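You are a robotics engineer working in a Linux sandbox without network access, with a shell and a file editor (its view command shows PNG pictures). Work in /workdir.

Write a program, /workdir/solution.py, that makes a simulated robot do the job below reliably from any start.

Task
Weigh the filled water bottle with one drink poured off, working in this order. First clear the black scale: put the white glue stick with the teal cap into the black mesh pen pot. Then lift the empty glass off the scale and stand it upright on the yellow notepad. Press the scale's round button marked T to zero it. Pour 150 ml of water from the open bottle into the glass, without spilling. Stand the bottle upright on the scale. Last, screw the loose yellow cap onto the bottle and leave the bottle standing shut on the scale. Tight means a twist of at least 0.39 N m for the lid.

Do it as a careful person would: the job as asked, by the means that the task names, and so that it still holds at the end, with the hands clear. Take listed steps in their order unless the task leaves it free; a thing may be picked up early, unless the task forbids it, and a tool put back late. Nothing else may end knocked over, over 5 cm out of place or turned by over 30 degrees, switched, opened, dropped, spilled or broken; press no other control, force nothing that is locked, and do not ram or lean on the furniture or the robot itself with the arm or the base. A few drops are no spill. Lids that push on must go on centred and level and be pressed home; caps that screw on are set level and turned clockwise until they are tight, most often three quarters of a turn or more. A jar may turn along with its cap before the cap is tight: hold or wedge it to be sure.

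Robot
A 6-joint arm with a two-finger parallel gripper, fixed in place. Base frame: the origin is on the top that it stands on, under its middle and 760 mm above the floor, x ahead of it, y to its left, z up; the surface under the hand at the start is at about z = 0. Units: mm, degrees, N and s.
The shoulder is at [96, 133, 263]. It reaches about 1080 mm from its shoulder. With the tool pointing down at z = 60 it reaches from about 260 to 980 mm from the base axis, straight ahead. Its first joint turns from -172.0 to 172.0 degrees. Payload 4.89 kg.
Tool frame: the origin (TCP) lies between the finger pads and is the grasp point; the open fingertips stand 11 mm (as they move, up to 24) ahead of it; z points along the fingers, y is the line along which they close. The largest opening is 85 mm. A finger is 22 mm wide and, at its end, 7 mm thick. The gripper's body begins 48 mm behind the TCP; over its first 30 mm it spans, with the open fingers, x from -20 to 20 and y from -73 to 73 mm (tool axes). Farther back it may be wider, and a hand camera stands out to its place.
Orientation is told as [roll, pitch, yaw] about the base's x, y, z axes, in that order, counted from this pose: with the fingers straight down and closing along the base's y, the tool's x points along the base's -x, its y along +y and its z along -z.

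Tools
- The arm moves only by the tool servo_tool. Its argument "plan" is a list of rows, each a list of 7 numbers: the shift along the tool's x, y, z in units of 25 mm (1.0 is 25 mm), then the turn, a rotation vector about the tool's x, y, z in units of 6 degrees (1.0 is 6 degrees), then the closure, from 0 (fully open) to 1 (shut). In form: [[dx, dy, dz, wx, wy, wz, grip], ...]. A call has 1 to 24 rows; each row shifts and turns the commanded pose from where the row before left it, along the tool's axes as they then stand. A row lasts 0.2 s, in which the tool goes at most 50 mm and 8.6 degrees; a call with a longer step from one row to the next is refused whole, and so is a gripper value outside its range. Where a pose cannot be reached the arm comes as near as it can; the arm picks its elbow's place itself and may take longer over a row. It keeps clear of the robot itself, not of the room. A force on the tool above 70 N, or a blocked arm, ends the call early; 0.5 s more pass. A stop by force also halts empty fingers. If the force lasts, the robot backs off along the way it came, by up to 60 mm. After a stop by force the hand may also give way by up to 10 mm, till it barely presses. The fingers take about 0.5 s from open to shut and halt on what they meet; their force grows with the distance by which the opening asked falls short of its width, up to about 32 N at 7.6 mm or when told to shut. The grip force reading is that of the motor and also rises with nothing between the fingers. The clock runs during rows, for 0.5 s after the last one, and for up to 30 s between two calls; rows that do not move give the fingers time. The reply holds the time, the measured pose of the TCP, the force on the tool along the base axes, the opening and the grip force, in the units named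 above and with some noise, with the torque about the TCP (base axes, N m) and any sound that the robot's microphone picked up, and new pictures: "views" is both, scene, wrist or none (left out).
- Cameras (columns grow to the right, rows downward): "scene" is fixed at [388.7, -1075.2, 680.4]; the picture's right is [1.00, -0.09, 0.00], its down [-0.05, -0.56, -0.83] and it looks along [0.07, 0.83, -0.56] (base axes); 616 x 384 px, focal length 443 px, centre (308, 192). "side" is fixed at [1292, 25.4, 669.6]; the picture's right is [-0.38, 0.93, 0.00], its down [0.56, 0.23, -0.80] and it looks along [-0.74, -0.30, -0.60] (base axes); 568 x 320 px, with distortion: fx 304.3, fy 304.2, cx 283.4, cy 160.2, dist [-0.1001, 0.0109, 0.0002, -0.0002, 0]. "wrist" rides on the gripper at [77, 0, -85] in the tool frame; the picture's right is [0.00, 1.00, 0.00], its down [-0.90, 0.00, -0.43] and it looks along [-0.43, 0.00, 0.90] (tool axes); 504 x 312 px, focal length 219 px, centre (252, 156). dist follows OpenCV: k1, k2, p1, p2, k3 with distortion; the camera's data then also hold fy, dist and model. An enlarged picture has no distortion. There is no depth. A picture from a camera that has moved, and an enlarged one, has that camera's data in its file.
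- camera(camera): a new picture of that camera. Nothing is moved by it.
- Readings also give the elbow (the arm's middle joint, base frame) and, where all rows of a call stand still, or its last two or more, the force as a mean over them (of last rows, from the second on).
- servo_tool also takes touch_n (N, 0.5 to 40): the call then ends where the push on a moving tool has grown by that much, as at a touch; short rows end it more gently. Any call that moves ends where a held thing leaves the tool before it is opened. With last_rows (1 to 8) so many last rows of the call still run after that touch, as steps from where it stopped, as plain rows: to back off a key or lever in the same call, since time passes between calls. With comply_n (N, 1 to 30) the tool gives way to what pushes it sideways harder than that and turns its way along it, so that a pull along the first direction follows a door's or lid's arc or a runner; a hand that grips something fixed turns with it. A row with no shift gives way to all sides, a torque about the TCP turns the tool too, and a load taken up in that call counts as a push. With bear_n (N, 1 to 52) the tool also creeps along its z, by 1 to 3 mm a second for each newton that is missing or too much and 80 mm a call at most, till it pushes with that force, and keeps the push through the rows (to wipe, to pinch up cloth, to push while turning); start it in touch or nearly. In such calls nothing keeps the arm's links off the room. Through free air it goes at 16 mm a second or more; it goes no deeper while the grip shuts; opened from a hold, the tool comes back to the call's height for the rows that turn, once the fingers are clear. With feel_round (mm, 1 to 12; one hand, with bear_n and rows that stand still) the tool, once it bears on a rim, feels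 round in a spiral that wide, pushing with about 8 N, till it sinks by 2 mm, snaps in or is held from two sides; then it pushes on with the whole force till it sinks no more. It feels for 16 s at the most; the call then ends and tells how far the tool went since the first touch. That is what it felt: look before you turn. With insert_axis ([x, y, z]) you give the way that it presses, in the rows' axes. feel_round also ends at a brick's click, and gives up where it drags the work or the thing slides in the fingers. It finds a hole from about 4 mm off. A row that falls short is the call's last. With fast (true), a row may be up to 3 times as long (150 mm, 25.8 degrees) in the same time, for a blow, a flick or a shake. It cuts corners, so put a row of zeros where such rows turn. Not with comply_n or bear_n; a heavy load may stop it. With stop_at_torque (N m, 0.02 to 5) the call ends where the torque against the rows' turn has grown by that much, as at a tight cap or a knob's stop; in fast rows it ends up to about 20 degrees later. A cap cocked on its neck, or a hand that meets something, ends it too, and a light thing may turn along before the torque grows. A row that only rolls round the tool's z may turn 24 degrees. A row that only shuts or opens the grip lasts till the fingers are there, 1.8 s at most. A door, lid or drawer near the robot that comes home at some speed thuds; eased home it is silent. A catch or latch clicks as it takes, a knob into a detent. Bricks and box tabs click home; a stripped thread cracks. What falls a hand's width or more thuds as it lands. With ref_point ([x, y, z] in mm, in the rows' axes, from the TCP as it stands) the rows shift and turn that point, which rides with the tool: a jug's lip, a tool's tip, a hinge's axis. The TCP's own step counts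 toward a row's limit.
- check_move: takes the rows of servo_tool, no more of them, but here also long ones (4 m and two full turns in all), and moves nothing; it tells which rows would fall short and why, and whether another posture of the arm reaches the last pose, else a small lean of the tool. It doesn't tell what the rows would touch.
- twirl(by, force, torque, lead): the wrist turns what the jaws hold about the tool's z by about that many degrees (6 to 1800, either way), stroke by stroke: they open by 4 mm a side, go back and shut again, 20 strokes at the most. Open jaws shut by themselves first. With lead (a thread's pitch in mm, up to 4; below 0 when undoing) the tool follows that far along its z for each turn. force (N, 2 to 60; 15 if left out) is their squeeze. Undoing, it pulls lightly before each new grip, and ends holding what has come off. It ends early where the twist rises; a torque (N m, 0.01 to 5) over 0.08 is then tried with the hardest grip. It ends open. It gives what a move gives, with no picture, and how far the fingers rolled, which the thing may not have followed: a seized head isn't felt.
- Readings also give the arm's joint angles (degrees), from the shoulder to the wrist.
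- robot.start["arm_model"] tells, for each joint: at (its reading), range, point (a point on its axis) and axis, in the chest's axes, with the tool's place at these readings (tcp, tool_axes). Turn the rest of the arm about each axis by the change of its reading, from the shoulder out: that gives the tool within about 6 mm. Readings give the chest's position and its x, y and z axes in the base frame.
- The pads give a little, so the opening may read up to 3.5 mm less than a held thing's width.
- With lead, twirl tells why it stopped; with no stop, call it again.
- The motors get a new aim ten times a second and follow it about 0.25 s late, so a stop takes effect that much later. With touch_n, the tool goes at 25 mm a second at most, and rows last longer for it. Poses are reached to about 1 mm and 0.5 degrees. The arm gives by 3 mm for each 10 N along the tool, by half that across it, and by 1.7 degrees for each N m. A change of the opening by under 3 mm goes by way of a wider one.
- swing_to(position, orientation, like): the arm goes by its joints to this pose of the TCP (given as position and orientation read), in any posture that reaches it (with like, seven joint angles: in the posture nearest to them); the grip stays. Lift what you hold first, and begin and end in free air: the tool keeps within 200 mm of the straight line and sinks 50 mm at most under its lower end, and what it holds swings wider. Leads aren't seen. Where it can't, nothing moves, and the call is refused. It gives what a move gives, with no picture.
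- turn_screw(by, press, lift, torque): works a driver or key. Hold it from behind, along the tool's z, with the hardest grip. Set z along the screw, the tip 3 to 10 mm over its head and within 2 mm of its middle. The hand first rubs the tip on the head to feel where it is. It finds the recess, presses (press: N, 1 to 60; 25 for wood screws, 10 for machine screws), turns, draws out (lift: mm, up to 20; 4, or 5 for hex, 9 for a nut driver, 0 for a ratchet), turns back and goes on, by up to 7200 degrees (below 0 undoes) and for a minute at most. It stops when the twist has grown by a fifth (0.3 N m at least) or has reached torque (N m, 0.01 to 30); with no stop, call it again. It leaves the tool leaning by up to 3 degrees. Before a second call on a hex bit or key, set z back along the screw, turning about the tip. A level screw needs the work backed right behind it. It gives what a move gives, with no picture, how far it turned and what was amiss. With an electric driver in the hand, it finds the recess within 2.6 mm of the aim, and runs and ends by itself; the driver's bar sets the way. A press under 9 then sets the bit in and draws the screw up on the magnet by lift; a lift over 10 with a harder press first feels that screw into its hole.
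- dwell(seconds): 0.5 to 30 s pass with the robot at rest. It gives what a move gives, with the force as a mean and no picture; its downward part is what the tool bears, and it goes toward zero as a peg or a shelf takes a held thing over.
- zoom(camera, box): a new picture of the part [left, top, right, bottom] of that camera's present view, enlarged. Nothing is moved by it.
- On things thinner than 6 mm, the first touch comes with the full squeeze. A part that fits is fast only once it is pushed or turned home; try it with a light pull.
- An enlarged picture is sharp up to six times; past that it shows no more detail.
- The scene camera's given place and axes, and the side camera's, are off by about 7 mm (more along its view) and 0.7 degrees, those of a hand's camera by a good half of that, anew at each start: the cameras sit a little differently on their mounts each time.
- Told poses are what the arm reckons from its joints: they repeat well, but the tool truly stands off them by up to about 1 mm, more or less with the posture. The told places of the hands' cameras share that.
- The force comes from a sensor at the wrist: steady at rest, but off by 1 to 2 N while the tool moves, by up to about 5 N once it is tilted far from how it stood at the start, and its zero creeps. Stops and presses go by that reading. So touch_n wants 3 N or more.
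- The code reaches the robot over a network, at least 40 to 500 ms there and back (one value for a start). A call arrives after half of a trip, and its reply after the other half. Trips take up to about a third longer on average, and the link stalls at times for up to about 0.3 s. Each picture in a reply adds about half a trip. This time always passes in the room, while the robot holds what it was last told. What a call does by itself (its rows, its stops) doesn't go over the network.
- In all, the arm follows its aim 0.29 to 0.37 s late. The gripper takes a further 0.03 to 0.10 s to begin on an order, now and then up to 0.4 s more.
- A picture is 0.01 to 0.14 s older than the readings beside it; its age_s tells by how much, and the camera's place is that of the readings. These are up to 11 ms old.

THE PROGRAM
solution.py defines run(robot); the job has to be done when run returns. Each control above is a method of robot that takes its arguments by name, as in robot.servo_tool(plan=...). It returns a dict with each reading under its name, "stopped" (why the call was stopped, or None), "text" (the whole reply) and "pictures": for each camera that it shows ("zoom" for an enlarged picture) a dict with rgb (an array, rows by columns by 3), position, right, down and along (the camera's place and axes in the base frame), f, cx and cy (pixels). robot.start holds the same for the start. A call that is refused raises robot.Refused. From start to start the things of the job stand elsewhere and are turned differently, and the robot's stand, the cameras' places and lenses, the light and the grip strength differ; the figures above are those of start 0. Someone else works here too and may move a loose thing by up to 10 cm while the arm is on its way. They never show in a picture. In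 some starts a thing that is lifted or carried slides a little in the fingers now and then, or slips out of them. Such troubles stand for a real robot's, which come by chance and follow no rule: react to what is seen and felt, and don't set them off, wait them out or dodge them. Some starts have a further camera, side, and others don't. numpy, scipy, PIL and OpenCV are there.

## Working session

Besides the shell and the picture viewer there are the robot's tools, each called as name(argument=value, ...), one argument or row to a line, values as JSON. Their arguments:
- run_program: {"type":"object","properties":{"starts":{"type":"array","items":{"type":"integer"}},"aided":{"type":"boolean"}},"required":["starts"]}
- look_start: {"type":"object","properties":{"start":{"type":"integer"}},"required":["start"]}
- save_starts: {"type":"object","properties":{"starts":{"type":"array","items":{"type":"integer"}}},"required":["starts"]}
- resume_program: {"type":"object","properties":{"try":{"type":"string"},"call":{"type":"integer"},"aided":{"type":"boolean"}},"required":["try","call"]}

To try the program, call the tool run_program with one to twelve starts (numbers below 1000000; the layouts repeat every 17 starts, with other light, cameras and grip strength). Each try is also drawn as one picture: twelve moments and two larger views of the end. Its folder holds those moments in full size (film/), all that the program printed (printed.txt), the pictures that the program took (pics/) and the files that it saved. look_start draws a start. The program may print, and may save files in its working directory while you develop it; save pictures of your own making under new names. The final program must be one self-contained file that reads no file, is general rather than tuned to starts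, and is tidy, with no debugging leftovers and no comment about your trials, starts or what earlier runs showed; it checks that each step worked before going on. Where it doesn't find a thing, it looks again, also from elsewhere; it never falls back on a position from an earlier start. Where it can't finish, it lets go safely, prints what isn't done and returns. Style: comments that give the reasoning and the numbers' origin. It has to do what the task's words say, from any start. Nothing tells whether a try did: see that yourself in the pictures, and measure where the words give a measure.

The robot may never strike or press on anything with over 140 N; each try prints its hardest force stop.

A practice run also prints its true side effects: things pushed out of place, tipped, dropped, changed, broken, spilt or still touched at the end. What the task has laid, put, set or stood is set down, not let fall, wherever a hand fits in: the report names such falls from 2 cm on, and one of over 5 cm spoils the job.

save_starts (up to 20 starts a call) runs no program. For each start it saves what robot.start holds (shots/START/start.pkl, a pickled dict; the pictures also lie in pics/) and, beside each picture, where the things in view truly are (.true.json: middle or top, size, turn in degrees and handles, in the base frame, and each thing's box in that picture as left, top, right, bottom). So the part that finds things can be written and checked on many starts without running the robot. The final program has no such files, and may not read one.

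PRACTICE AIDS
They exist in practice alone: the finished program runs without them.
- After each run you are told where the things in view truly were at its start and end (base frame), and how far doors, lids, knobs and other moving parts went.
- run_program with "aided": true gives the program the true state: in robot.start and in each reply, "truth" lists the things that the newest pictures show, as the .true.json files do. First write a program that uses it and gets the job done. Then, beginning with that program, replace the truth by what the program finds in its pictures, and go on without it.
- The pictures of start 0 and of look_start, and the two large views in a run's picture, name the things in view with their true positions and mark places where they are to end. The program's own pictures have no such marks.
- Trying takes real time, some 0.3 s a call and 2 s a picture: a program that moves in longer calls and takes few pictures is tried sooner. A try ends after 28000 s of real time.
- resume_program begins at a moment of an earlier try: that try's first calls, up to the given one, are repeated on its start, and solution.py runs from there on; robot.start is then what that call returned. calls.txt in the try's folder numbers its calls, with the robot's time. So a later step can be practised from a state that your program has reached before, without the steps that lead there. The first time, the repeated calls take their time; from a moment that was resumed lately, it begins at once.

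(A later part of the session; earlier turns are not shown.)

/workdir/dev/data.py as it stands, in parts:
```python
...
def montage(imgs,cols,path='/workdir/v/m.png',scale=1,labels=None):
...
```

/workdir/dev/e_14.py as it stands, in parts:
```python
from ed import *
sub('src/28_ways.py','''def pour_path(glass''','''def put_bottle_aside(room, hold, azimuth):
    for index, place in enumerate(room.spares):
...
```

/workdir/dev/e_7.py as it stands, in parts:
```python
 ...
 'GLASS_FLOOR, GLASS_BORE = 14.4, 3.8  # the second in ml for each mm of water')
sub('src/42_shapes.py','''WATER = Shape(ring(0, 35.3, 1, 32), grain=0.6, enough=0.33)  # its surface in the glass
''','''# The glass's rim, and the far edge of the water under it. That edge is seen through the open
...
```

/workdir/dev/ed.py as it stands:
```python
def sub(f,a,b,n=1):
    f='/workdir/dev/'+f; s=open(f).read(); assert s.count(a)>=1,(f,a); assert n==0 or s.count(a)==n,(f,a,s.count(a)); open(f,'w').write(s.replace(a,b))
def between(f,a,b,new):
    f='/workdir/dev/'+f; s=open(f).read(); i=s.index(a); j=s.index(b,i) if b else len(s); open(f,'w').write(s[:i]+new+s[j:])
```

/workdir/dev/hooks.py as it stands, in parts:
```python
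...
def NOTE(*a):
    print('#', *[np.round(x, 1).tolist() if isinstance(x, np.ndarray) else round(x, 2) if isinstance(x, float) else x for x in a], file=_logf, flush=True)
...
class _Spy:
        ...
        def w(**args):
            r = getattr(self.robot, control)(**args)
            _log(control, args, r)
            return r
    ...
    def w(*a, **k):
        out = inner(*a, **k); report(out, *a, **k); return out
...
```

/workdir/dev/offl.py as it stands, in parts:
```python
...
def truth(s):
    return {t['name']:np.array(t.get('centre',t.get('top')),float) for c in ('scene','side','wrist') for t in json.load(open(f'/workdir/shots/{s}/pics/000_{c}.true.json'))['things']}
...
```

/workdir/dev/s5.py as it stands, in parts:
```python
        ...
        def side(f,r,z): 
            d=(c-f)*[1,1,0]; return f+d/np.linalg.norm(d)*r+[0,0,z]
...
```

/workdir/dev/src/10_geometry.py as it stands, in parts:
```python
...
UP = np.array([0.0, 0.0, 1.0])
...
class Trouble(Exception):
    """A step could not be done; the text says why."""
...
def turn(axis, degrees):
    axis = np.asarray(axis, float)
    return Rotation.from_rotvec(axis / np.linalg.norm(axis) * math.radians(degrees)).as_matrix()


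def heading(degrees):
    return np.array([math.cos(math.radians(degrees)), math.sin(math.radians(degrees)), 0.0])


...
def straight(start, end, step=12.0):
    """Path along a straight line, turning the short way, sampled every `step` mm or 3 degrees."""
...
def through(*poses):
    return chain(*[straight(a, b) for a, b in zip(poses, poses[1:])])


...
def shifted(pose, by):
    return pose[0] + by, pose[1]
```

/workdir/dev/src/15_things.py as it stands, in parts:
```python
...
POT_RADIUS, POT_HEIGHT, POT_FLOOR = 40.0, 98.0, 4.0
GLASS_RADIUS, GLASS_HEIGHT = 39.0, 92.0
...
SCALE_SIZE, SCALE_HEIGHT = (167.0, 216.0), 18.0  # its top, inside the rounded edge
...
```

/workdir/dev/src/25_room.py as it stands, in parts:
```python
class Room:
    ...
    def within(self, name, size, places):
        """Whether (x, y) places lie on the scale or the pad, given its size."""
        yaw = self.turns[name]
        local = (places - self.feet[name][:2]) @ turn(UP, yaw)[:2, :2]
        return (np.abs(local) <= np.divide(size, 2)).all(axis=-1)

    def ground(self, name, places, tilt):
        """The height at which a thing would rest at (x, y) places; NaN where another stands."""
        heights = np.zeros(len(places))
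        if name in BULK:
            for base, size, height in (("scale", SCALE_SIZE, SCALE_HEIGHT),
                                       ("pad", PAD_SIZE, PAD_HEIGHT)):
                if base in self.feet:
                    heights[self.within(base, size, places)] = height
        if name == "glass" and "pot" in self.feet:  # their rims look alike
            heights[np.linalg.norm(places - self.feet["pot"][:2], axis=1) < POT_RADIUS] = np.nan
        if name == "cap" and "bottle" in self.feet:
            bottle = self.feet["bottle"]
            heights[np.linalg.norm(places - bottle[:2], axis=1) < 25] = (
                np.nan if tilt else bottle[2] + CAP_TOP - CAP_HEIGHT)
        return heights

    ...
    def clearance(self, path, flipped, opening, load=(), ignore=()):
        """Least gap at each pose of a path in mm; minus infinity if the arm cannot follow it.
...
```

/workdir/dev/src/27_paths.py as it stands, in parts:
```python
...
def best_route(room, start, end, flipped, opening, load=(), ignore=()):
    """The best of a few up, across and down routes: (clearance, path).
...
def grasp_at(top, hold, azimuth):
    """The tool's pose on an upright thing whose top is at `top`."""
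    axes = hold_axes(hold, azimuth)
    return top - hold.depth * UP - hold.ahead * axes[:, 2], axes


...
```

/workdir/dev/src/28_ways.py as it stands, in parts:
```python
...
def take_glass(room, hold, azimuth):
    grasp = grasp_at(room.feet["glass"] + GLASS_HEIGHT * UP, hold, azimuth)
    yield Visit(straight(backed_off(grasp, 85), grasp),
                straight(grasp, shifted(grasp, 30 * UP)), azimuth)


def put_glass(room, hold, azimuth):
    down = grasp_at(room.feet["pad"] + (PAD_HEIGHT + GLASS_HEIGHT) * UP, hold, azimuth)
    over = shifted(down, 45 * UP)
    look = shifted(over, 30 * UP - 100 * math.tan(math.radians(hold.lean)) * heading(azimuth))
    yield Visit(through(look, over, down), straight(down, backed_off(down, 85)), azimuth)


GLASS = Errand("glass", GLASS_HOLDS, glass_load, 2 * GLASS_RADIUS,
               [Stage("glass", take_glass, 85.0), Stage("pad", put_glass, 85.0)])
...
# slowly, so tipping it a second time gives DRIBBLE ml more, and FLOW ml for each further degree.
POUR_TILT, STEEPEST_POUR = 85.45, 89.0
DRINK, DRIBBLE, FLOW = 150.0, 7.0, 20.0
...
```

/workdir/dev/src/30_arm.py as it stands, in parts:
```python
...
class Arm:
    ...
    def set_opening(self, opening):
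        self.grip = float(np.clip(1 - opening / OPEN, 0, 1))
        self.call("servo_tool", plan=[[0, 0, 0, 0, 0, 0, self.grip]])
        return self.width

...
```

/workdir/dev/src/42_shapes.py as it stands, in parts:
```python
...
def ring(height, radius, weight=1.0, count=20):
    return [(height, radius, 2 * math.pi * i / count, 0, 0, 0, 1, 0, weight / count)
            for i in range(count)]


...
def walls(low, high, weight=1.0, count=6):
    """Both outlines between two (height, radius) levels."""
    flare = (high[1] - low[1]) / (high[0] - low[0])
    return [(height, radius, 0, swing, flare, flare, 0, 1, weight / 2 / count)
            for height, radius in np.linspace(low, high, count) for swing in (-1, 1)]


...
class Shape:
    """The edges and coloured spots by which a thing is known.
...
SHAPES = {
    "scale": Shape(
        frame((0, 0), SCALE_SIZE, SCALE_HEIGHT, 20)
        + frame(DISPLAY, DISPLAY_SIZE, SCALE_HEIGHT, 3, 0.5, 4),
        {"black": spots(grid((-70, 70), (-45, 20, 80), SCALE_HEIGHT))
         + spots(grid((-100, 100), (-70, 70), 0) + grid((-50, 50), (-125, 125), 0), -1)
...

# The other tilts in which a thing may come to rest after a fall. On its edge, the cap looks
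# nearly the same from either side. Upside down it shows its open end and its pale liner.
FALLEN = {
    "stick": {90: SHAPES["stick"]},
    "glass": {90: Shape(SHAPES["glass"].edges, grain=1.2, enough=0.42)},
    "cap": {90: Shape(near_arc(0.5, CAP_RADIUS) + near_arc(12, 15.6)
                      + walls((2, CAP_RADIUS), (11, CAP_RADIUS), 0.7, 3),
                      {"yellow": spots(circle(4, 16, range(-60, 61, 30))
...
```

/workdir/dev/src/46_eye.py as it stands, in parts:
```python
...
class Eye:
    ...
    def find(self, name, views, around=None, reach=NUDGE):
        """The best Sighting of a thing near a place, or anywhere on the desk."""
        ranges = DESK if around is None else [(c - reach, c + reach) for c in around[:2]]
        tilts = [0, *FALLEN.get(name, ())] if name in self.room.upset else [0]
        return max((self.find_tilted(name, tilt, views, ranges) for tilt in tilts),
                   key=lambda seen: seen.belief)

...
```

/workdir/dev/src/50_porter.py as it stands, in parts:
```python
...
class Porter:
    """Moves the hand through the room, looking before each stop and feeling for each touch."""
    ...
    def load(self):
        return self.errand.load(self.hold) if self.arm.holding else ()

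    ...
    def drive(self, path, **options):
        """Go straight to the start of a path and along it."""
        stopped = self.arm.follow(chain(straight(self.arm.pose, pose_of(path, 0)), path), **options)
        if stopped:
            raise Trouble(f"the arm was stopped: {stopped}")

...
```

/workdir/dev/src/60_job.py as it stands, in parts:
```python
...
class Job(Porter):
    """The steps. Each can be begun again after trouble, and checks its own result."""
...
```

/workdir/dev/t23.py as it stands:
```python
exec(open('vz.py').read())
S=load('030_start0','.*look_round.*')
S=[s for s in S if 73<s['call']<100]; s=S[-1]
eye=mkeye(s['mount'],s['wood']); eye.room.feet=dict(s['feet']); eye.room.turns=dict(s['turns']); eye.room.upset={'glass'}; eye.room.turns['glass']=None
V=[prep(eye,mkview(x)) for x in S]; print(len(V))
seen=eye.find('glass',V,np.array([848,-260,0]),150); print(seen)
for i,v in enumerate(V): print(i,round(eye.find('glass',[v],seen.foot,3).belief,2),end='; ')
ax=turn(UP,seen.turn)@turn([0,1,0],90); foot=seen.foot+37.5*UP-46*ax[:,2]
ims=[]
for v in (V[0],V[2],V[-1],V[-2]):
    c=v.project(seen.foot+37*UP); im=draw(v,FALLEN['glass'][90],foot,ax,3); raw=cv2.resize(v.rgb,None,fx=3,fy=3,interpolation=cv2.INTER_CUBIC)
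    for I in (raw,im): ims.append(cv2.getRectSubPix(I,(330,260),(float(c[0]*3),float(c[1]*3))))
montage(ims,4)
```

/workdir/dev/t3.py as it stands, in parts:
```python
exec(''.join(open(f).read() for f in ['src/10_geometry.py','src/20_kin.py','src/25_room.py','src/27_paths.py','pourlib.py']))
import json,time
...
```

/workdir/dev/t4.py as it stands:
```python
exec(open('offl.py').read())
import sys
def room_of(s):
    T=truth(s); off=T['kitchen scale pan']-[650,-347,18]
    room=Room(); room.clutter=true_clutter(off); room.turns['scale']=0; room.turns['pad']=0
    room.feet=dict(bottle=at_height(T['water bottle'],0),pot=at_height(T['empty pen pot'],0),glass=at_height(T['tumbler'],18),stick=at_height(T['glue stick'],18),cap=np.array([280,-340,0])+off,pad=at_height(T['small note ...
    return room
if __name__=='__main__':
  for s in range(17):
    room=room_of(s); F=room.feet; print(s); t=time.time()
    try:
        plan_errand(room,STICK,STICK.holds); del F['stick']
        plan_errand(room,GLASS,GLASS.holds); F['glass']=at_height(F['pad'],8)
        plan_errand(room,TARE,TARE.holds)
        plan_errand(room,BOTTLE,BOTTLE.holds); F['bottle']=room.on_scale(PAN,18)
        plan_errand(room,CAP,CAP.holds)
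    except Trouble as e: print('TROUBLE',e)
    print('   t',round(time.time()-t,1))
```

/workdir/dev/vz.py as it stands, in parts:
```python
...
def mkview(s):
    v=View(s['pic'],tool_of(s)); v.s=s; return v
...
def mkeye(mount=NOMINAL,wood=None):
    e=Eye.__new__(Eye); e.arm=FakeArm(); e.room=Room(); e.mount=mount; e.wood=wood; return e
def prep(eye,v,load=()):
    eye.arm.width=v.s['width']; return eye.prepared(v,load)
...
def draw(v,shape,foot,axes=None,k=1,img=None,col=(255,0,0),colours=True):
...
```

```bash
cd /workdir/dev; cat > e_15.py <<'E'
from ed import *
sub('src/42_shapes.py','''# The other tilts in which a thing may come to rest after a fall. On its edge, the cap looks
# nearly the same from either side. Upside down it shows its open end and its pale liner.''',
'''# The other tilts in which a thing may come to rest after a fall. On its side, the glass shows both
# faces of its thick base far better than its rim. On its edge, the cap looks nearly the same from
# either side. Upside down it shows its open end and its pale liner.''')
sub('src/42_shapes.py','''    "glass": {90: Shape(SHAPES["glass"].edges, grain=1.2, enough=0.42)},''',
'''    "glass": {90: Shape(ring(0, 34, 1, 24) + ring(8.5, 36, 0.7) + ring(GLASS_HEIGHT, 38, 0.4)
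                        + walls((12, 36.3), (88, 39.4), 1.2, 8), grain=1.2, enough=0.33)},''')
sub('src/25_room.py','''        if name == "glass" and "pot" in self.feet:  # their rims look alike
            heights[np.linalg.norm(places - self.feet["pot"][:2], axis=1) < POT_RADIUS] = np.nan
''','''        if name == "glass":  # their rims and walls look like its own
            for other in {"pot", "bottle"} & set(self.feet):
                heights[np.linalg.norm(places - self.feet[other][:2], axis=1) < 55] = np.nan
''')
sub('src/28_ways.py','''                straight(grasp, shifted(grasp, 30 * UP)), azimuth)


def put_glass''','''                straight(grasp, shifted(grasp, 15 * UP)), azimuth)


def put_glass''')
sub('src/28_ways.py','''    over = shifted(down, 45 * UP)
    look = shifted(over, 30 * UP - 100 * math.tan(math.radians(hold.lean)) * heading(azimuth))
''','''    over = shifted(down, 32 * UP)  # so low that the glass would stay upright if it slipped
    look = shifted(over, -100 * math.tan(math.radians(hold.lean)) * heading(azimuth))
''')
sub('src/28_ways.py','85.45, 89.0','85.3, 89.0')
E
python3 e_15.py; grep -n "SHAPES = " -A3 src/42_shapes.py | head -3; python3 t23.py
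cat > x8.py <<'E'
# lays the glass on its side at a random place, for practising the recovery
import random as _random
_LAID, _rng = [], _random.Random()
def _travel8(self, pose, flipped=False, inner=Porter.travel):
    arm, room = self.arm, self.room
    if arm.holding and self.errand is GLASS and not _LAID:
        _LAID.append(1)
        _rng.seed(round(float(arm.robot.start['pictures']['scene']['position'][0]) * 100) + 1)
        for _ in range(400):
            foot = np.array([_rng.uniform(380, 950), _rng.uniform(-400, -200), 0]); az = _rng.uniform(-180, 180)
            if room.within('scale', np.add(SCALE_SIZE, 110), foot[None, :2])[0]: continue
            up = grasp_at(foot + (GLASS_HEIGHT + 35) * UP, self.hold, az)
            T = turn(heading(az + 90), -58)
            to = (foot + 35 * UP + T @ (up[0] - foot - 35 * UP), T @ up[1])
            to = shifted(to, (room.ground('stick', foot[None, :2], 0)[0] + 3) * UP)
            above = shifted(up, 30 * UP); path = through(above, shifted(to, 30 * UP), to)
            out = straight(to, shifted(to, 90 * UP))
            if min(room.clearance(p, False, 85, self.load, ('glass',)).min() for p in (path, out)) > 15 and best_route(room, arm.pose, above, False, 85, self.load, ('glass',))[0] > 15:
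                inner(self, above); self.drive(path, speed=80, spin=25)
                NOTE('INJECT', foot, az)
                arm.robot.servo_tool(plan=[[0, 0, 0, 0, 0, 0, 0]]); arm.robot.dwell(seconds=1.5)
                arm.holding = False; arm.grip = 0; self.drive(out, speed=80); arm.holding = True
                arm.set_opening(0)
    inner(self, pose, flipped)
Porter.travel = _travel8
def _stop(self): raise SystemExit
def _quit(self):
    NOTE('QUIT'); raise Trouble('quit')
_att = Job.attempt
Job.attempt = lambda self, step: step.__name__ in ('stow_stick', 'move_glass') and _att(self, step)
E
./build.sh dev x8.py; timeout 550 python3 t4.py > t4.new4 2>&1; grep glass t4.new4
```

```text
156:SHAPES = {
157-    "scale": Shape(
158-        frame((0, 0), SCALE_SIZE, SCALE_HEIGHT, 20)
11
Sighting(foot=array([ 875.2  , -363.358,    0.   ]), turn=np.float64(3.276), tilt=90, belief=np.float64(1.3782761156093206))
0 0.92; 1 1.13; 2 1.21; 3 1.3; 4 1.33; 5 1.19; 6 0.48; 7 1.32; 8 1.16; 9 1.2; 10 0.94; 2086 ../solution.py
   # glass (0, 14.0, 0) 0 0 0 [-40, -20] [141, 80] [(35, 118)]
   # glass (15, 14.0, 0) 0 0 0 [-50, 0] [87, 37] [(35, 118)]
   # glass (0, 14.0, 0) 0 0 0 [-50, -30] [92, 60] [(35, 118)]
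   # glass (15, 14.0, 0) 0 0 0 [-50, 0] [139, 37] [(35, 118)]
   # glass (15, 14.0, 0) 0 0 0 [-40, 0] [139, 37] [(35, 118)]
   # glass (15, 14.0, 0) 0 0 0 [40, 40] [41, 42] [(35, 118)]
   # glass (15, 14.0, 0) 0 0 0 [-70, 0] [38, 37] [(35, 118)]
   # glass (15, 14.0, 0) 0 0 0 [-70, 0] [38, 37] [(35, 118)]
   # glass (15, 14.0, 0) 0 0 0 [-40, -30] [77, 59] [(35, 260)]
   # glass (15, 14.0, 0) 0 0 0 [110, 100] [35, 40] [(35, 118)]
   # glass (15, 14.0, 0) 0 0 0 [-40, 20] [51, 41] [(35, 260)]
   # glass (0, 14.0, 0) 0 0 0 [-50, -30] [79, 41] [(35, 260)]
   # glass (15, 14.0, 0) 0 0 0 [-50, 0] [53, 37] [(35, 118)]
   # glass (15, 14.0, 0) 0 0 0 [-50, 0] [139, 37] [(35, 118)]
   # glass (15, 14.0, 0) 0 0 0 [-50, 0] [50, 37] [(35, 118)]
   # glass (15, 14.0, 0) 0 0 0 [-20, 20] [62, 41] [(35, 260)]
   # glass (15, 14.0, 0) 0 0 0 [-30, 20] [42, 41] [(35, 260)]
```

```bash
cd /workdir/dev; cat t4.py; cat > t26.py <<'E'
exec(open('offl.py').read())
for s in range(17):
    T=truth(s); print(s,{k:np.round(T[v][:2]).astype(int).tolist() for k,v in dict(gl='tumbler',pad='small notepad',pot='empty pen pot',bot='water bottle',st='glue stick',sc='kitchen scale').items() if v in T})
E
python3 t26.py
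```

```text
exec(open('offl.py').read())
import sys
def room_of(s):
    T=truth(s); off=T['kitchen scale pan']-[650,-347,18]
    room=Room(); room.clutter=true_clutter(off); room.turns['scale']=0; room.turns['pad']=0
    room.feet=dict(bottle=at_height(T['water bottle'],0),pot=at_height(T['empty pen pot'],0),glass=at_height(T['tumbler'],18),stick=at_height(T['glue stick'],18),cap=np.array([280,-340,0])+off,pad=at_height(T['small notepad'],0),scale=np.array([650,-365,0])+off)
    return room
if __name__=='__main__':
  for s in range(17):
    room=room_of(s); F=room.feet; print(s); t=time.time()
    try:
        plan_errand(room,STICK,STICK.holds); del F['stick']
        plan_errand(room,GLASS,GLASS.holds); F['glass']=at_height(F['pad'],8)
        plan_errand(room,TARE,TARE.holds)
        plan_errand(room,BOTTLE,BOTTLE.holds); F['bottle']=room.on_scale(PAN,18)
        plan_errand(room,CAP,CAP.holds)
    except Trouble as e: print('TROUBLE',e)
    print('   t',round(time.time()-t,1))
0 {'gl': [679, -415], 'pad': [880, -228], 'pot': [916, -439], 'bot': [192, -394], 'st': [608, -277]}
1 {'gl': [613, -329], 'pad': [875, -135], 'pot': [949, -427], 'bot': [314, -426], 'st': [582, -413]}
2 {'gl': [559, -374], 'pad': [795, -282], 'pot': [936, -315], 'bot': [331, -295], 'st': [614, -277], 'sc': [600, -365]}
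3 {'gl': [622, -353], 'pad': [875, -135], 'pot': [997, -387], 'bot': [174, -397], 'st': [611, -272]}
4 {'gl': [640, -249], 'pad': [875, -85], 'pot': [1069, -378], 'bot': [166, -307], 'st': [688, -345]}
5 {'gl': [624, -254], 'pad': [825, -85], 'pot': [1059, -286], 'bot': [445, -310], 'st': [619, -375]}
6 {'gl': [611, -298], 'pad': [875, -135], 'pot': [827, -421], 'bot': [364, -293], 'st': [686, -390]}
7 {'gl': [610, -379], 'pad': [875, -135], 'pot': [924, -375], 'bot': [360, -368], 'st': [683, -389]}
8 {'gl': [629, -328], 'pad': [976, -337], 'pot': [821, -384], 'bot': [508, -466], 'st': [671, -422]}
9 {'gl': [562, -259], 'pad': [825, -85], 'pot': [1051, -310], 'bot': [437, -253], 'st': [646, -350]}
10 {'gl': [552, -358], 'pad': [825, -85], 'pot': [747, -290], 'bot': [316, -243], 'st': [596, -241]}
11 {'gl': [619, -396], 'pad': [886, -305], 'pot': [814, -432], 'bot': [364, -435], 'st': [696, -330]}
12 {'gl': [608, -382], 'pad': [875, -135], 'pot': [901, -438], 'bot': [394, -463], 'st': [699, -387]}
13 {'gl': [614, -304], 'pad': [875, -135], 'pot': [954, -326], 'bot': [249, -424], 'st': [672, -389], 'sc': [650, -365]}
14 {'gl': [568, -319], 'pad': [825, -85], 'pot': [1025, -347], 'bot': [406, -395], 'st': [625, -219], 'sc': [600, -315]}
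15 {'gl': [681, -388], 'pad': [875, -135], 'pot': [810, -369], 'bot': [357, -271], 'st': [601, -416]}
16 {'gl': [593, -412], 'pad': [825, -135], 'pot': [773, -353], 'bot': [450, -441], 'st': [666, -319], 'sc': [600, -365]}
```

run_program(
  starts=[0,1,3,5,8,11],
  aided=true,
)

```text
start 0: the program ran to its end; ended at 447 s after 261 calls; force stops 0; side effects: tumbler tipped; picture: runs/031_start0/film.png
truly, at the start (base frame, mm): glue stick middle [608.0, -277.0, 67.0], turned 17.0 degrees; empty pen pot middle [916.0, -439.0, 49.0], turned -174.0 degrees; tumbler middle [679.0, -415.0, 64.0], turned -112.0 degrees; small notepad middle [880.0, -228.0, 4.0], turned 179.0 degrees; kitchen scale tare button middle [705.0, -451.0, 19.0], slid to -0.0 (shut 0.0, open 2.0); water bottle middle [192.0, -394.0, 107.0], turned 92.0 degrees; kitchen scale pan top [650.0, -347.0, 18.0], turned 0.0 degrees; purple flower stamp middle [421.0, -8.0, 26.0], turned 75.0 degrees; blue moon stamp middle [369.0, 8.0, 26.0], turned 50.0 degrees; orange sun stamp middle [317.0, -8.0, 26.0], turned 25.0 degrees; thank you stamp middle [465.0, -120.0, 35.0], turned -27.0 degrees; stamp tray middle [370.0, 0.0, 9.0], turned 0.0 degrees; yellow star stamp middle [265.0, 8.0, 26.0], turned 0.0 degrees
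truly, at the end (base frame, mm): glue stick middle [916.0, -438.0, 53.0], turned 27.0 degrees; empty pen pot middle [916.0, -439.0, 49.0], turned -174.0 degrees; tumbler middle [389.0, -447.0, 38.0], turned -49.0 degrees; small notepad middle [880.0, -228.0, 4.0], turned 179.0 degrees; kitchen scale tare button middle [705.0, -451.0, 19.0], slid to -0.0 (shut 0.0, open 2.0); water bottle middle [192.0, -394.0, 107.0], turned 92.0 degrees; kitchen scale pan top [650.0, -347.0, 18.0], turned 0.0 degrees; lid middle [280.0, -340.0, 7.0], turned 0.0 degrees; kitchen scale middle [650.0, -365.0, 9.0], turned 0.0 degrees
truly, parts that move: kitchen scale tare button slides from 0 (shut) to 2 (open) mm: -0 at the start, -0 to -0 on the way, -0 at the end; spray bottle trigger turns from 0 (shut) to 20 (open) degrees: -0 at the start, -0 to -0 on the way, -0 at the end
Trouble: what was held has left the fingers
Trouble: there is no clear route for the arm
Trouble: the glass does not stay where it is seen
Trouble: the glass does not stay where it is seen
Trouble: the glass does not stay where it is seen
Trouble: there is no clear route for the arm
Trouble: there is no clear route for the arm
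Trouble: there is no clear route for the arm
Trouble: there is no clear route for the arm
Trouble: there is no clear route for the arm
Not done: the glass onto the notepad; zeroing the scale; pouring 150 ml; the bottle onto the scale; screwing the cap tight

start 1: the program ran to its end; ended at 165 s after 85 calls; force stops 0; side effects: none; picture: runs/031_start1/film.png
truly, at the start (base frame, mm): glue stick middle [582.0, -413.0, 67.0], turned -108.0 degrees; empty pen pot middle [949.0, -427.0, 49.0], turned 53.0 degrees; tumbler middle [613.0, -329.0, 64.0], turned -73.0 degrees; small notepad middle [875.0, -135.0, 4.0], turned 3.0 degrees; kitchen scale tare button middle [705.0, -451.0, 19.0], slid to -0.0 (shut 0.0, open 2.0); water bottle middle [314.0, -426.0, 107.0], turned 149.0 degrees; kitchen scale pan top [650.0, -347.0, 18.0], turned 0.0 degrees; lid middle [280.0, -340.0, 7.0], turned 0.0 degrees
truly, at the end (base frame, mm): glue stick middle [951.0, -427.0, 53.0], turned -168.0 degrees; empty pen pot middle [949.0, -427.0, 49.0], turned 53.0 degrees; tumbler middle [876.0, -147.0, 54.0], turned -53.0 degrees; small notepad middle [875.0, -135.0, 4.0], turned 3.0 degrees; kitchen scale tare button middle [705.0, -451.0, 19.0], slid to -0.0 (shut 0.0, open 2.0); water bottle middle [314.0, -426.0, 107.0], turned 149.0 degrees; kitchen scale pan top [650.0, -347.0, 18.0], turned 0.0 degrees; blank sheet middle [675.0, -85.0, 0.0], its own corners [[570.0, -233.0, 0.0], [780.0, -234.0, 0.0], [780.0, 63.0, 0.0], [570.0, 63.0, 0.0]], 100% lying open; sticky notes middle [1000.0, -185.0, 5.0], turned -17.0 degrees; spray bottle trigger middle [1172.0, -102.0, 225.0], turned to -0.0 degrees (shut 0.0, open 20.0); desk lamp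 middle [1031.0, 50.0, 228.0], turned -55.0 degrees; pen middle [700.0, 110.0, 5.0], turned 4.0 degrees; kitchen scale middle [650.0, -365.0, 9.0], turned 0.0 degrees; spray bottle middle [1190.0, -70.0, 135.0], turned 60.0 degrees; sponge middle [1150.0, -190.0, 16.0]; marker pen middle [700.0, 165.0, 9.0], turned -3.0 degrees
truly, parts that move: kitchen scale tare button slides from 0 (shut) to 2 (open) mm: -0 at the start, -0 to -0 on the way, -0 at the end; spray bottle trigger turns from 0 (shut) to 20 (open) degrees: -0 at the start, -0 to -0 on the way, -0 at the end; desk lamp switch slides from 0 (shut) to 2 (open) mm: -0 at the start, -0 to -0 on the way, -0 at the end
Not done: zeroing the scale; pouring 150 ml; the bottle onto the scale; screwing the cap tight

start 3: the program ran to its end; ended at 162 s after 84 calls; force stops 0; side effects: none; picture: runs/031_start3/film.png
truly, at the start (base frame, mm): glue stick middle [611.0, -272.0, 67.0], turned 7.0 degrees; empty pen pot middle [997.0, -387.0, 49.0], turned 0.0 degrees; tumbler middle [622.0, -353.0, 64.0], turned 97.0 degrees; small notepad middle [875.0, -135.0, 4.0], turned 3.0 degrees; kitchen scale tare button middle [705.0, -451.0, 19.0], slid to -0.0 (shut 0.0, open 2.0); water bottle middle [174.0, -397.0, 107.0], turned 89.0 degrees; kitchen scale pan top [650.0, -347.0, 18.0], turned 0.0 degrees
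truly, at the end (base frame, mm): glue stick middle [997.0, -386.0, 53.0], turned 57.0 degrees; empty pen pot middle [997.0, -387.0, 49.0], turned 0.0 degrees; tumbler middle [876.0, -146.0, 54.0], turned 117.0 degrees; small notepad middle [875.0, -135.0, 4.0], turned 3.0 degrees; kitchen scale tare button middle [705.0, -451.0, 19.0], slid to -0.0 (shut 0.0, open 2.0); water bottle middle [174.0, -397.0, 107.0], turned 89.0 degrees; kitchen scale pan top [650.0, -347.0, 18.0], turned 0.0 degrees; blank sheet middle [675.0, -85.0, 0.0], its own corners [[570.0, -233.0, 0.0], [780.0, -234.0, 0.0], [780.0, 63.0, 0.0], [570.0, 63.0, 0.0]], 100% lying open; sticky notes middle [1000.0, -185.0, 5.0], turned -17.0 degrees; spray bottle trigger middle [1172.0, -102.0, 225.0], turned to -0.0 degrees (shut 0.0, open 20.0); desk lamp middle [1031.0, 50.0, 228.0], turned -55.0 degrees; pen middle [700.0, 110.0, 5.0], turned 4.0 degrees; kitchen scale middle [650.0, -365.0, 9.0], turned 0.0 degrees; spray bottle middle [1190.0, -70.0, 135.0], turned 60.0 degrees; sponge middle [1150.0, -190.0, 16.0]; marker pen middle [700.0, 165.0, 9.0], turned -3.0 degrees
truly, parts that move: kitchen scale tare button slides from 0 (shut) to 2 (open) mm: -0 at the start, -0 to -0 on the way, -0 at the end; spray bottle trigger turns from 0 (shut) to 20 (open) degrees: -0 at the start, -0 to -0 on the way, -0 at the end; desk lamp switch slides from 0 (shut) to 2 (open) mm: -0 at the start, -0 to -0 on the way, -0 at the end
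Not done: zeroing the scale; pouring 150 ml; the bottle onto the scale; screwing the cap tight

start 5: the program ran to its end; ended at 177 s after 85 calls; force stops 0; side effects: none; picture: runs/031_start5/film.png
truly, at the start (base frame, mm): glue stick middle [619.0, -375.0, 67.0], turned -166.0 degrees; empty pen pot middle [1059.0, -286.0, 49.0], turned -58.0 degrees; tumbler middle [624.0, -254.0, 64.0], turned -36.0 degrees; small notepad middle [825.0, -85.0, 4.0], turned 3.0 degrees; kitchen scale tare button middle [655.0, -401.0, 19.0], slid to -0.0 (shut 0.0, open 2.0); water bottle middle [445.0, -310.0, 107.0], turned -26.0 degrees; kitchen scale pan top [600.0, -297.0, 18.0], turned 0.0 degrees; thank you stamp middle [415.0, -70.0, 35.0], turned -27.0 degrees; purple flower stamp middle [371.0, 42.0, 26.0], turned 75.0 degrees
truly, at the end (base frame, mm): glue stick middle [1051.0, -290.0, 53.0], turned -176.0 degrees; empty pen pot middle [1058.0, -287.0, 49.0], turned -58.0 degrees; tumbler middle [826.0, -96.0, 54.0], turned -36.0 degrees; small notepad middle [825.0, -85.0, 4.0], turned 3.0 degrees; kitchen scale tare button middle [655.0, -401.0, 19.0], slid to -0.0 (shut 0.0, open 2.0); water bottle middle [445.0, -310.0, 107.0], turned -26.0 degrees; kitchen scale pan top [600.0, -297.0, 18.0], turned 0.0 degrees; sticky notes middle [950.0, -135.0, 5.0], turned -17.0 degrees; blank sheet middle [625.0, -35.0, 0.0], its own corners [[520.0, -183.0, 0.0], [730.0, -184.0, 0.0], [730.0, 113.0, 0.0], [520.0, 113.0, 0.0]], 100% lying open; spray bottle trigger middle [1122.0, -52.0, 225.0], turned to -0.0 degrees (shut 0.0, open 20.0); kitchen scale middle [600.0, -315.0, 9.0], turned 0.0 degrees; desk lamp middle [981.0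, 100.0, 228.0], turned -55.0 degrees; sponge middle [1100.0, -140.0, 16.0]; spray bottle middle [1140.0, -20.0, 135.0], turned 60.0 degrees; pen middle [650.0, 160.0, 5.0], turned 4.0 degrees; desk lamp switch middle [1066.0, 103.0, 22.0], slid to -0.0 (shut 0.0, open 2.0)
truly, parts that move: kitchen scale tare button slides from 0 (shut) to 2 (open) mm: -0 at the start, -0 to -0 on the way, -0 at the end; spray bottle trigger turns from 0 (shut) to 20 (open) degrees: -0 at the start, -0 to -0 on the way, -0 at the end; desk lamp switch slides from 0 (shut) to 2 (open) mm: -0 at the start, -0 to -0 on the way, -0 at the end
Not done: zeroing the scale; pouring 150 ml; the bottle onto the scale; screwing the cap tight

start 8: the program ran to its end; ended at 166 s after 85 calls; force stops 0; side effects: none; picture: runs/031_start8/film.png
truly, at the start (base frame, mm): glue stick middle [671.0, -422.0, 67.0], turned -78.0 degrees; empty pen pot middle [821.0, -384.0, 49.0], turned -142.0 degrees; tumbler middle [629.0, -328.0, 64.0], turned 118.0 degrees; small notepad middle [976.0, -337.0, 4.0], turned 79.0 degrees; kitchen scale tare button middle [705.0, -451.0, 19.0], slid to -0.0 (shut 0.0, open 2.0); water bottle middle [508.0, -466.0, 107.0], turned 18.0 degrees; kitchen scale pan top [650.0, -347.0, 18.0], turned 0.0 degrees; lid middle [280.0, -340.0, 7.0], turned 0.0 degrees; well done stamp middle [460.0, -190.0, 35.0], turned 14.0 degrees; lid of the green ink pad middle [350.0, -165.0, 10.0], turned -3.0 degrees; green ink pad middle [348.0, -165.0, 6.0], turned -3.0 degrees; thank you stamp middle [465.0, -120.0, 35.0], turned -27.0 degrees; lid of the red ink pad middle [230.0, -160.0, 10.0], turned 4.0 degrees; red ink pad middle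 [228.0, -160.0, 6.0], turned 4.0 degrees
truly, at the end (base frame, mm): glue stick middle [819.0, -383.0, 53.0], turned -74.0 degrees; empty pen pot middle [821.0, -384.0, 49.0], turned -142.0 degrees; tumbler middle [986.0, -338.0, 54.0], turned 125.0 degrees; small notepad middle [976.0, -337.0, 4.0], turned 79.0 degrees; kitchen scale tare button middle [705.0, -451.0, 19.0], slid to -0.0 (shut 0.0, open 2.0); water bottle middle [508.0, -466.0, 107.0], turned 18.0 degrees; kitchen scale pan top [650.0, -347.0, 18.0], turned 0.0 degrees; sticky notes middle [1000.0, -185.0, 5.0], turned -17.0 degrees; sponge middle [1150.0, -190.0, 16.0]; kitchen scale middle [650.0, -365.0, 9.0], turned 0.0 degrees; spray bottle middle [1190.0, -70.0, 135.0], turned 60.0 degrees; blank sheet middle [675.0, -85.0, 0.0], its own corners [[570.0, -233.0, 0.0], [780.0, -234.0, 0.0], [780.0, 63.0, 0.0], [570.0, 63.0, 0.0]], 100% lying open; desk lamp middle [1031.0, 50.0, 228.0], turned -55.0 degrees
truly, parts that move: kitchen scale tare button slides from 0 (shut) to 2 (open) mm: -0 at the start, -0 to -0 on the way, -0 at the end; desk lamp switch slides from 0 (shut) to 2 (open) mm: -0 at the start, -0 to -0 on the way, -0 at the end
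Not done: zeroing the scale; pouring 150 ml; the bottle onto the scale; screwing the cap tight

start 11: the program ran to its end; ended at 604 s after 280 calls; force stops 0; side effects: none; picture: runs/031_start11/film.png
truly, at the start (base frame, mm): glue stick middle [696.0, -330.0, 67.0], turned -82.0 degrees; empty pen pot middle [814.0, -432.0, 49.0], turned 85.0 degrees; tumbler middle [619.0, -396.0, 64.0], turned 103.0 degrees; small notepad middle [886.0, -305.0, 4.0], turned -93.0 degrees; kitchen scale tare button middle [705.0, -451.0, 19.0], slid to -0.0 (shut 0.0, open 2.0); water bottle middle [364.0, -435.0, 107.0], turned 139.0 degrees; kitchen scale pan top [650.0, -347.0, 18.0], turned 0.0 degrees; lid middle [280.0, -340.0, 7.0], turned 0.0 degrees
truly, at the end (base frame, mm): glue stick middle [814.0, -432.0, 53.0], turned -132.0 degrees; empty pen pot middle [814.0, -432.0, 49.0], turned 85.0 degrees; tumbler middle [876.0, -304.0, 54.0], turned -71.0 degrees; small notepad middle [886.0, -305.0, 4.0], turned -93.0 degrees; kitchen scale tare button middle [705.0, -451.0, 19.0], slid to -0.0 (shut 0.0, open 2.0); water bottle middle [364.0, -435.0, 107.0], turned 139.0 degrees; kitchen scale pan top [650.0, -347.0, 18.0], turned 0.0 degrees; sticky notes middle [1000.0, -185.0, 5.0], turned -17.0 degrees; kitchen scale middle [650.0, -365.0, 9.0], turned 0.0 degrees; blank sheet middle [674.0, -83.0, 0.0], its own corners [[569.0, -232.0, 0.0], [779.0, -231.0, 0.0], [778.0, 66.0, 0.0], [569.0, 65.0, 0.0]], 100% lying open; spray bottle trigger middle [1172.0, -102.0, 225.0], turned to -0.0 degrees (shut 0.0, open 20.0); sponge middle [1150.0, -190.0, 16.0]; spray bottle middle [1190.0, -70.0, 135.0], turned 60.0 degrees
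truly, parts that move: kitchen scale tare button slides from 0 (shut) to 2 (open) mm: -0 at the start, -0 to -0 on the way, -0 at the end; spray bottle trigger turns from 0 (shut) to 20 (open) degrees: -0 at the start, -0 to -0 on the way, -0 at the end
Trouble: what was held has left the fingers
Trouble: the pad is not where it was
Trouble: the pad is not where it was
Trouble: the glass does not stand in the middle of the pad
Not done: zeroing the scale; pouring 150 ml; the bottle onto the scale; screwing the cap tight
```

```bash
cd /workdir/dev; grep "^#" ../runs/031_start0/log.txt | grep -v "saw \(scale\|pot\|pad\|bottle\|cap\|stick\)" | cut -c1-200 | head -70; echo; grep "^#" ../runs/031_start11/log.txt | grep -v "saw \(scale\|pot\|bottle\|cap\|stick\)" | cut -c1-200
```

```text
# STEP stow_stick cpu 0.42 MB 85
# mount [73.4, 0.6, -75.1] [-26.2, -0.0, 89.9]
# saw glass [678.3, -414.8, 18.0] belief 1.69 err [-0.7, 0.2, 0.0]
# clutter 5187
# plan stick (15, 10, 11.5, 2.5, False, False, 0) [-40, -30] None
#   held glue stick [10.6, 0.3, 49.6] tilt 0
# touch 0.89
# teal True
# STEP move_glass cpu 41.44 MB 316
# plan glass (0, 14.0, 0, 0.0, False, False, 0) [-40, -20] None
# saw glass [678.3, -415.0, 18.0] belief 2.34 err [-0.7, 0.0, 0.0]
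# saw glass [678.3, -414.2, 18.0] belief 2.27 err [-0.7, 0.8, 0.0]
# INJECT [442.6, -385.6, 0.0] 37.52
# TROUBLE Dropped what was held has left the fingers
# saw glass [387.8, -447.7, 0.0] belief 1.2 tilt 90 turn 221.19 err [-1.2, -0.7, 6.0]
# plan glass (45, 14.0, 0, 0, False, False, 0) [0, 10] None
# saw glass [285.3, -547.9, 0.0] belief 1.22 tilt 90 turn 269.97 err [-103.7, -100.9, 6.0]
# plan glass (45, 14.0, 0, 0, False, False, 0) [0, -30] None
# saw glass [388.5, -446.6, 0.0] belief 1.46 tilt 90 turn 221.98 err [-0.5, 0.4, 6.0]
# plan glass (45, 14.0, 0, 0, False, False, 0) [0, 10] None
# saw glass [318.3, -548.3, 0.0] belief 1.14 tilt 90 turn 269.67 err [-70.7, -101.3, 6.0]
# plan glass (45, 14.0, 0, 0, False, False, 0) [0, -30] None
# TROUBLE Trouble there is no clear route for the arm
# saw glass [388.0, -447.5, 0.0] belief 1.21 tilt 90 turn 221.36 err [-1.0, -0.5, 6.0]
# plan glass (45, 14.0, 0, 0, False, False, 0) [0, 10] None
# weak glass 1 [490.3, -465.0, 0.0] 0.94
# saw glass [489.9, -465.1, 0.0] belief 1.12 err [100.9, -18.1, 6.0]
# plan glass (0, 14.0, 0, 0.0, False, False, 0) [-60, -20] None
# saw glass [387.3, -448.1, 0.0] belief 1.37 tilt 90 turn 221.31 err [-1.7, -1.1, 6.0]
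# plan glass (45, 14.0, 0, 0, False, False, 0) [0, 10] None
# weak glass 1 [489.2, -465.5, 0.0] 0.91
# saw glass [489.2, -465.2, 0.0] belief 1.1 err [100.2, -18.2, 6.0]
# plan glass (0, 14.0, 0, 0.0, False, False, 0) [-60, -20] None
# saw glass [387.4, -448.2, 0.0] belief 1.38 tilt 90 turn 221.53 err [-1.6, -1.2, 6.0]
# TROUBLE Lost the glass does not stay where it is seen
# saw glass [388.0, -447.6, 0.0] belief 1.19 tilt 90 turn 221.36 err [-1.0, -0.5, 6.0]
# plan glass (45, 14.0, 0, 0, False, False, 0) [0, 10] None
# saw glass [284.6, -547.9, 0.0] belief 1.25 tilt 90 turn 269.11 err [-104.4, -100.9, 6.0]
# plan glass (45, 14.0, 0, 0, False, False, 0) [0, -30] None
# saw glass [387.3, -447.8, 0.0] belief 1.49 tilt 90 turn 221.4 err [-1.7, -0.8, 6.0]
# plan glass (45, 14.0, 0, 0, False, False, 0) [0, 10] None
# saw glass [489.5, -465.8, 0.0] belief 1.19 err [100.5, -18.8, 6.0]
# plan glass (0, 14.0, 0, 0.0, False, False, 0) [-60, -20] None
# saw glass [387.4, -448.6, 0.0] belief 1.37 tilt 90 turn 221.53 err [-1.6, -1.6, 6.0]
# TROUBLE Lost the glass does not stay where it is seen
# saw glass [388.2, -447.7, 0.0] belief 1.21 tilt 90 turn 221.19 err [-0.8, -0.7, 6.0]
# plan glass (45, 14.0, 0, 0, False, False, 0) [0, 10] None
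# saw glass [283.8, -548.0, 0.0] belief 1.24 tilt 90 turn 269.26 err [-105.2, -101.0, 6.0]
# plan glass (45, 14.0, 0, 0, False, False, 0) [0, -30] None
# saw glass [388.3, -446.7, 0.0] belief 1.5 tilt 90 turn 222.19 err [-0.7, 0.3, 6.0]
# plan glass (45, 14.0, 0, 0, False, False, 0) [0, 10] None
# weak glass 1 [317.0, -548.7, 0.0] 0.96
# saw glass [316.9, -548.6, 0.0] belief 1.08 tilt 90 turn 270.0 err [-72.1, -101.6, 6.0]
# plan glass (45, 14.0, 0, 0, False, False, 0) [0, -30] None
# saw glass [388.2, -447.4, 0.0] belief 1.48 tilt 90 turn 221.69 err [-0.8, -0.4, 6.0]
# TROUBLE Lost the glass does not stay where it is seen
# TROUBLE Trouble there is no clear route for the arm
# TROUBLE Trouble there is no clear route for the arm
# TROUBLE Trouble there is no clear route for the arm
# TROUBLE Trouble there is no clear route for the arm
# TROUBLE Trouble there is no clear route for the arm
# END {'stick': ([916.0, -438.0, 53.0], 0), 'pot': ([916.0, -439.0, 49.0], 0), 'glass': ([389.0, -447.0, 38.0], 87), 'pad': ([880.0, -228.0, 4.0], 0), 'bottle': ([192.0, -394.0, 107.0], 0), 'cap': ([2

# STEP stow_stick cpu 0.42 MB 85
# saw pad [877.7, -306.2, 0.0] belief 1.69 err [2.2, -1.7, 0.0]
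# mount [75.3, 5.0, -85.0] [-25.4, 0.5, 90.1]
# saw pad [875.4, -306.2, 0.0] belief 2.11 err [-0.1, -1.7, 0.0]
# saw glass [617.5, -396.3, 18.0] belief 1.86 err [-1.5, -0.3, 0.0]
# clutter 6036
# plan stick (0, 10, 11.5, 0.0, False, False, 0) [10, -40] None
#   held glue stick [0.3, 0.2, 50.6] tilt 0
# touch 0.7
# teal True
# STEP move_glass cpu 41.25 MB 319
# plan glass (0, 14.0, 0, 0.0, False, False, 0) [-50, -20] None
# saw glass [618.4, -395.4, 18.0] belief 2.22 err [-0.6, 0.6, 0.0]
# saw glass [619.4, -395.8, 18.0] belief 2.1 err [0.4, 0.2, 0.0]
# INJECT [847.2, -201.0, 0.0] -57.95
# TROUBLE Dropped what was held has left the fingers
# saw pad [875.1, -306.1, 0.0] belief 2.12 err [-0.4, -1.7, 0.0]
# saw glass [783.8, -142.9, 0.0] belief 1.05 tilt 90 turn 124.39 err [-0.2, -0.9, 20.0]
# plan glass (45, 14.0, 0, 0, False, False, 0) [0, -20] None
# saw glass [783.1, -141.4, 0.0] belief 1.28 tilt 90 turn 126.65 err [-0.9, 0.6, 20.0]
# saw glass [778.3, -135.1, 0.0] belief 1.28 tilt 90 turn 126.55 err [-5.7, 6.9, 20.0]
#   held tumbler [18.1, 2.2, 37.1] tilt 22
# weak pad 1 [876.9, -311.0, 0.0] 0.88
# weak pad 2 [881.1, -303.0, 0.0] 0.92
# weak pad 1 [876.7, -311.0, 0.0] 0.88
# weak pad 2 [881.4, -303.5, 0.0] 0.92
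# TROUBLE Lost the pad is not where it was
# touch 24.9
#   moved tumbler [781.0, -142.0, 48.0] -> [766.0, -126.0, 38.0] tilt 87 yaw 37.0
# saw pad [875.2, -305.7, 0.0] belief 2.12 err [-0.3, -1.3, 0.0]
# saw glass [765.8, -126.8, 0.0] belief 1.01 tilt 90 turn 123.15 err [-0.2, -0.8, 19.0]
# plan glass (45, 14.0, 0, 0, False, False, 0) [0, -20] None
# saw glass [764.9, -125.8, 0.0] belief 1.4 tilt 90 turn 125.41 err [-1.1, 0.2, 19.0]
# saw glass [764.3, -125.7, 0.0] belief 1.39 tilt 90 turn 125.44 err [-1.7, 0.3, 19.0]
#   held tumbler [13.0, 1.9, 33.8] tilt 19
# weak pad 1 [888.7, -307.9, 0.0] 0.86
# weak pad 2 [890.6, -308.3, 0.0] 0.98
# weak pad 1 [876.7, -306.5, 0.0] 0.87
# weak pad 2 [889.4, -308.1, 0.0] 0.99
# TROUBLE Lost the pad is not where it was
# touch 29.6
#   moved tumbler [763.0, -125.0, 49.0] -> [745.0, -108.0, 37.0] tilt 87 yaw 36.0
# saw pad [875.6, -306.0, 0.0] belief 2.11 err [0.1, -1.6, 0.0]
# saw glass [745.0, -108.6, 0.0] belief 1.09 tilt 90 turn 123.64 err [-0.0, -0.6, 19.0]
# plan glass (45, 14.0, 0, 0, False, False, 0) [0, -20] None
# saw glass [744.1, -107.0, 0.0] belief 1.44 tilt 90 turn 125.52 err [-0.9, 1.0, 19.0]
# saw glass [743.9, -107.3, 0.0] belief 1.44 tilt 90 turn 125.7 err [-1.1, 0.7, 19.0]
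#   held tumbler [8.5, 2.0, 34.0] tilt 26
# weak pad 1 [880.4, -310.1, 0.0] 0.91
# saw pad [878.9, -310.2, 0.0] belief 1.04 err [3.4, -5.8, 0.0]
# touch 8.2
#   moved tumbler [897.0, -315.0, 64.0] -> [926.0, -318.0, 54.0] tilt 0 yaw -71.0
# saw glass [928.1, -318.9, 8.0] belief 1.76 err [2.1, -0.9, 0.0]
# TROUBLE Trouble the glass does not stand in the middle of the pad
# saw pad [875.7, -306.0, 0.0] belief 1.94 err [0.2, -1.6, 0.0]
# saw glass [926.4, -318.0, 8.0] belief 1.56 err [0.4, -0.0, 0.0]
# plan glass (15, 14.0, 0, 2.5, False, False, 0) [-30, -30] None
# saw glass [926.8, -318.1, 8.0] belief 2.04 err [0.8, -0.1, 0.0]
# saw glass [926.4, -318.2, 8.0] belief 2.05 err [0.4, -0.2, 0.0]
#   held tumbler [7.7, -0.1, 31.4] tilt 0
# saw pad [875.4, -304.0, 0.0] belief 1.62 err [-0.1, 0.4, 0.0]
# touch 0.6
# saw glass [876.3, -304.4, 8.0] belief 2.11 err [0.3, -0.4, 0.0]
# END {'stick': ([814.0, -432.0, 53.0], 0), 'pot': ([814.0, -432.0, 49.0], 0), 'glass': ([876.0, -304.0, 54.0], 0), 'pad': ([886.0, -305.0, 4.0], 0), 'bottle': ([364.0, -435.0, 107.0], 0), 'cap': ([28
```

```bash
cd /workdir/dev; for s in 1 3 5 8; do grep "^#" ../runs/031_start$s/log.txt | grep "saw pad\|saw glass\|touch" | cut -c1-120| tail -4; done
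```

```text
# saw glass [613.0, -328.1, 18.0] belief 1.85 err [-0.0, 0.9, 0.0]
# saw pad [874.9, -146.3, 0.0] belief 1.71 err [-0.6, -0.9, 0.0]
# touch 0.6
# saw glass [876.0, -147.2, 8.0] belief 2.08 err [0.0, -0.2, 0.0]
# saw glass [621.1, -351.5, 18.0] belief 2.1 err [-0.9, 1.5, 0.0]
# saw pad [873.1, -146.0, 0.0] belief 1.36 err [-2.4, -0.5, 0.0]
# touch 0.8
# saw glass [874.9, -145.8, 8.0] belief 2.2 err [-1.1, 0.2, 0.0]
# saw glass [623.4, -255.1, 18.0] belief 2.05 err [-0.6, -1.1, 0.0]
# saw pad [824.6, -96.4, 0.0] belief 1.53 err [-1.0, -0.9, 0.0]
# touch 1.2
# saw glass [825.4, -95.8, 8.0] belief 2.06 err [-0.6, 0.2, 0.0]
# saw glass [628.2, -327.5, 18.0] belief 1.5 err [-0.8, 0.5, 0.0]
# saw pad [986.8, -338.5, 0.0] belief 1.41 err [0.5, 0.5, 0.0]
# touch 1.2
# saw glass [985.0, -338.1, 8.0] belief 2.16 err [-1.0, -0.1, 0.0]
```

```bash
cd /workdir/dev; cat > t27.py <<'E'
exec(open('vz.py').read())
import sys
ims=[];L=[]
for run in sys.argv[1:]:
  S=load(run,'move_glass.*check')
  seen=set()
  for s in S:
    t=s['truth']['tumbler']
    key=tuple(np.round(s['pose'][0]/15).astype(int))
    if t['tilt']<60 and not s['holding'] or key in seen: continue
    seen.add(key)
    eye=mkeye(s['mount'],s['wood']); eye.room.feet=dict(s['feet']); eye.room.turns=dict(s['turns']); eye.room.upset={'glass'}
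    v=prep(eye,mkview(s)); name='pad' if s['holding'] else 'glass'
    n=eye.find(name,[v],np.array(t['centre']) if name=='glass' else s['feet']['pad'],9); w=eye.find(name,[v],s['feet'][name])
    print(run,s['call'],name,np.round(n.foot),n.tilt,round(n.belief,2),np.round(w.foot),w.tilt,round(w.belief,2))
    im=v.rgb.copy()
    for q,col in ((n,(0,255,0)),(w,(255,0,0))):
        if q.tilt: ax=turn(UP,q.turn)@turn([0,1,0],90); draw(v,FALLEN['glass'][90],q.foot+37.5*UP-46*ax[:,2],ax,img=im,col=col)
        else: draw(v,SHAPES[name],q.foot,turn(UP,q.turn or 0),img=im,col=col,colours=False)
    ims.append(im); L.append(s['call'])
montage(ims[:12],3,labels=L)
E
python3 t27.py 031_start0 031_start11; grep -h -B1 "^# touch" ../runs/02[3-9]*/log.txt >/dev/null; for f in ../runs/02[3-9]*/log.txt ../runs/030*/log.txt; do awk '/picture camera move_glass.arrive.check/{f=1} f&&/^# (saw|weak) pad/{print $(NF-4)=="belief"?$(NF-3):$0; f=0}' $f; done | sed 's/.*belief \([0-9.]*\).*/\1/' | sort -n | tr '\n' ' '
```

```text
031_start0 104 glass [ 387. -448.    0.] 90 0.94 [ 285. -548.    0.] 90 1.07
031_start0 108 glass [ 387. -449.    0.] 90 1.23 [ 387. -449.    0.] 90 1.23
031_start0 149 glass [ 388. -448.    0.] 90 1.19 [ 387. -448.    0.] 90 1.19
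031_start0 153 glass [ 388. -449.    0.] 90 1.02 [ 489. -465.    0.] 0 0.91
031_start0 193 glass [ 387. -448.    0.] 90 1.24 [ 387. -449.    0.] 90 1.24
031_start0 245 glass [ 389. -447.    0.] 90 1.2 [ 389. -447.    0.] 90 1.2
031_start11 106 glass [ 783. -140.    0.] 90 1.07 [ 783. -141.    0.] 90 1.07
031_start11 109 glass [ 783. -141.    0.] 90 1.16 [ 778. -135.    0.] 90 1.13
031_start11 118 pad [ 877. -311.    0.] 0 0.88 [ 877. -311.    0.] 0 0.88
031_start11 156 glass [ 765. -126.    0.] 90 1.14 [ 765. -126.    0.] 90 1.14
031_start11 159 glass [ 764. -126.    0.] 90 1.21 [ 764. -126.    0.] 90 1.21
031_start11 206 glass [ 744. -107.    0.] 90 1.21 [ 744. -107.    0.] 90 1.21
031_start11 209 glass [ 744. -107.    0.] 90 1.27 [ 744. -107.    0.] 90 1.27
031_start11 266 pad [ 875. -304.    0.] 0 1.44 [ 875. -304.    0.] 0 1.44
# weak pad 2 [991.4, -346.2, 0.0] 0.94 1.0 1.15 1.25 1.25 1.29 1.31 1.33 1.35 1.36 1.38 1.42 1.43 1.44 1.45 1.46 1.49 1.51 1.52 1.53 1.54 1.54 1.6 1.6 1.61 1.61 1.62 1.62 1.63 1.63 1.64 1.64 1.64 1.64 1.66 1.67 1.7 1.71 1.74 1.9 
```

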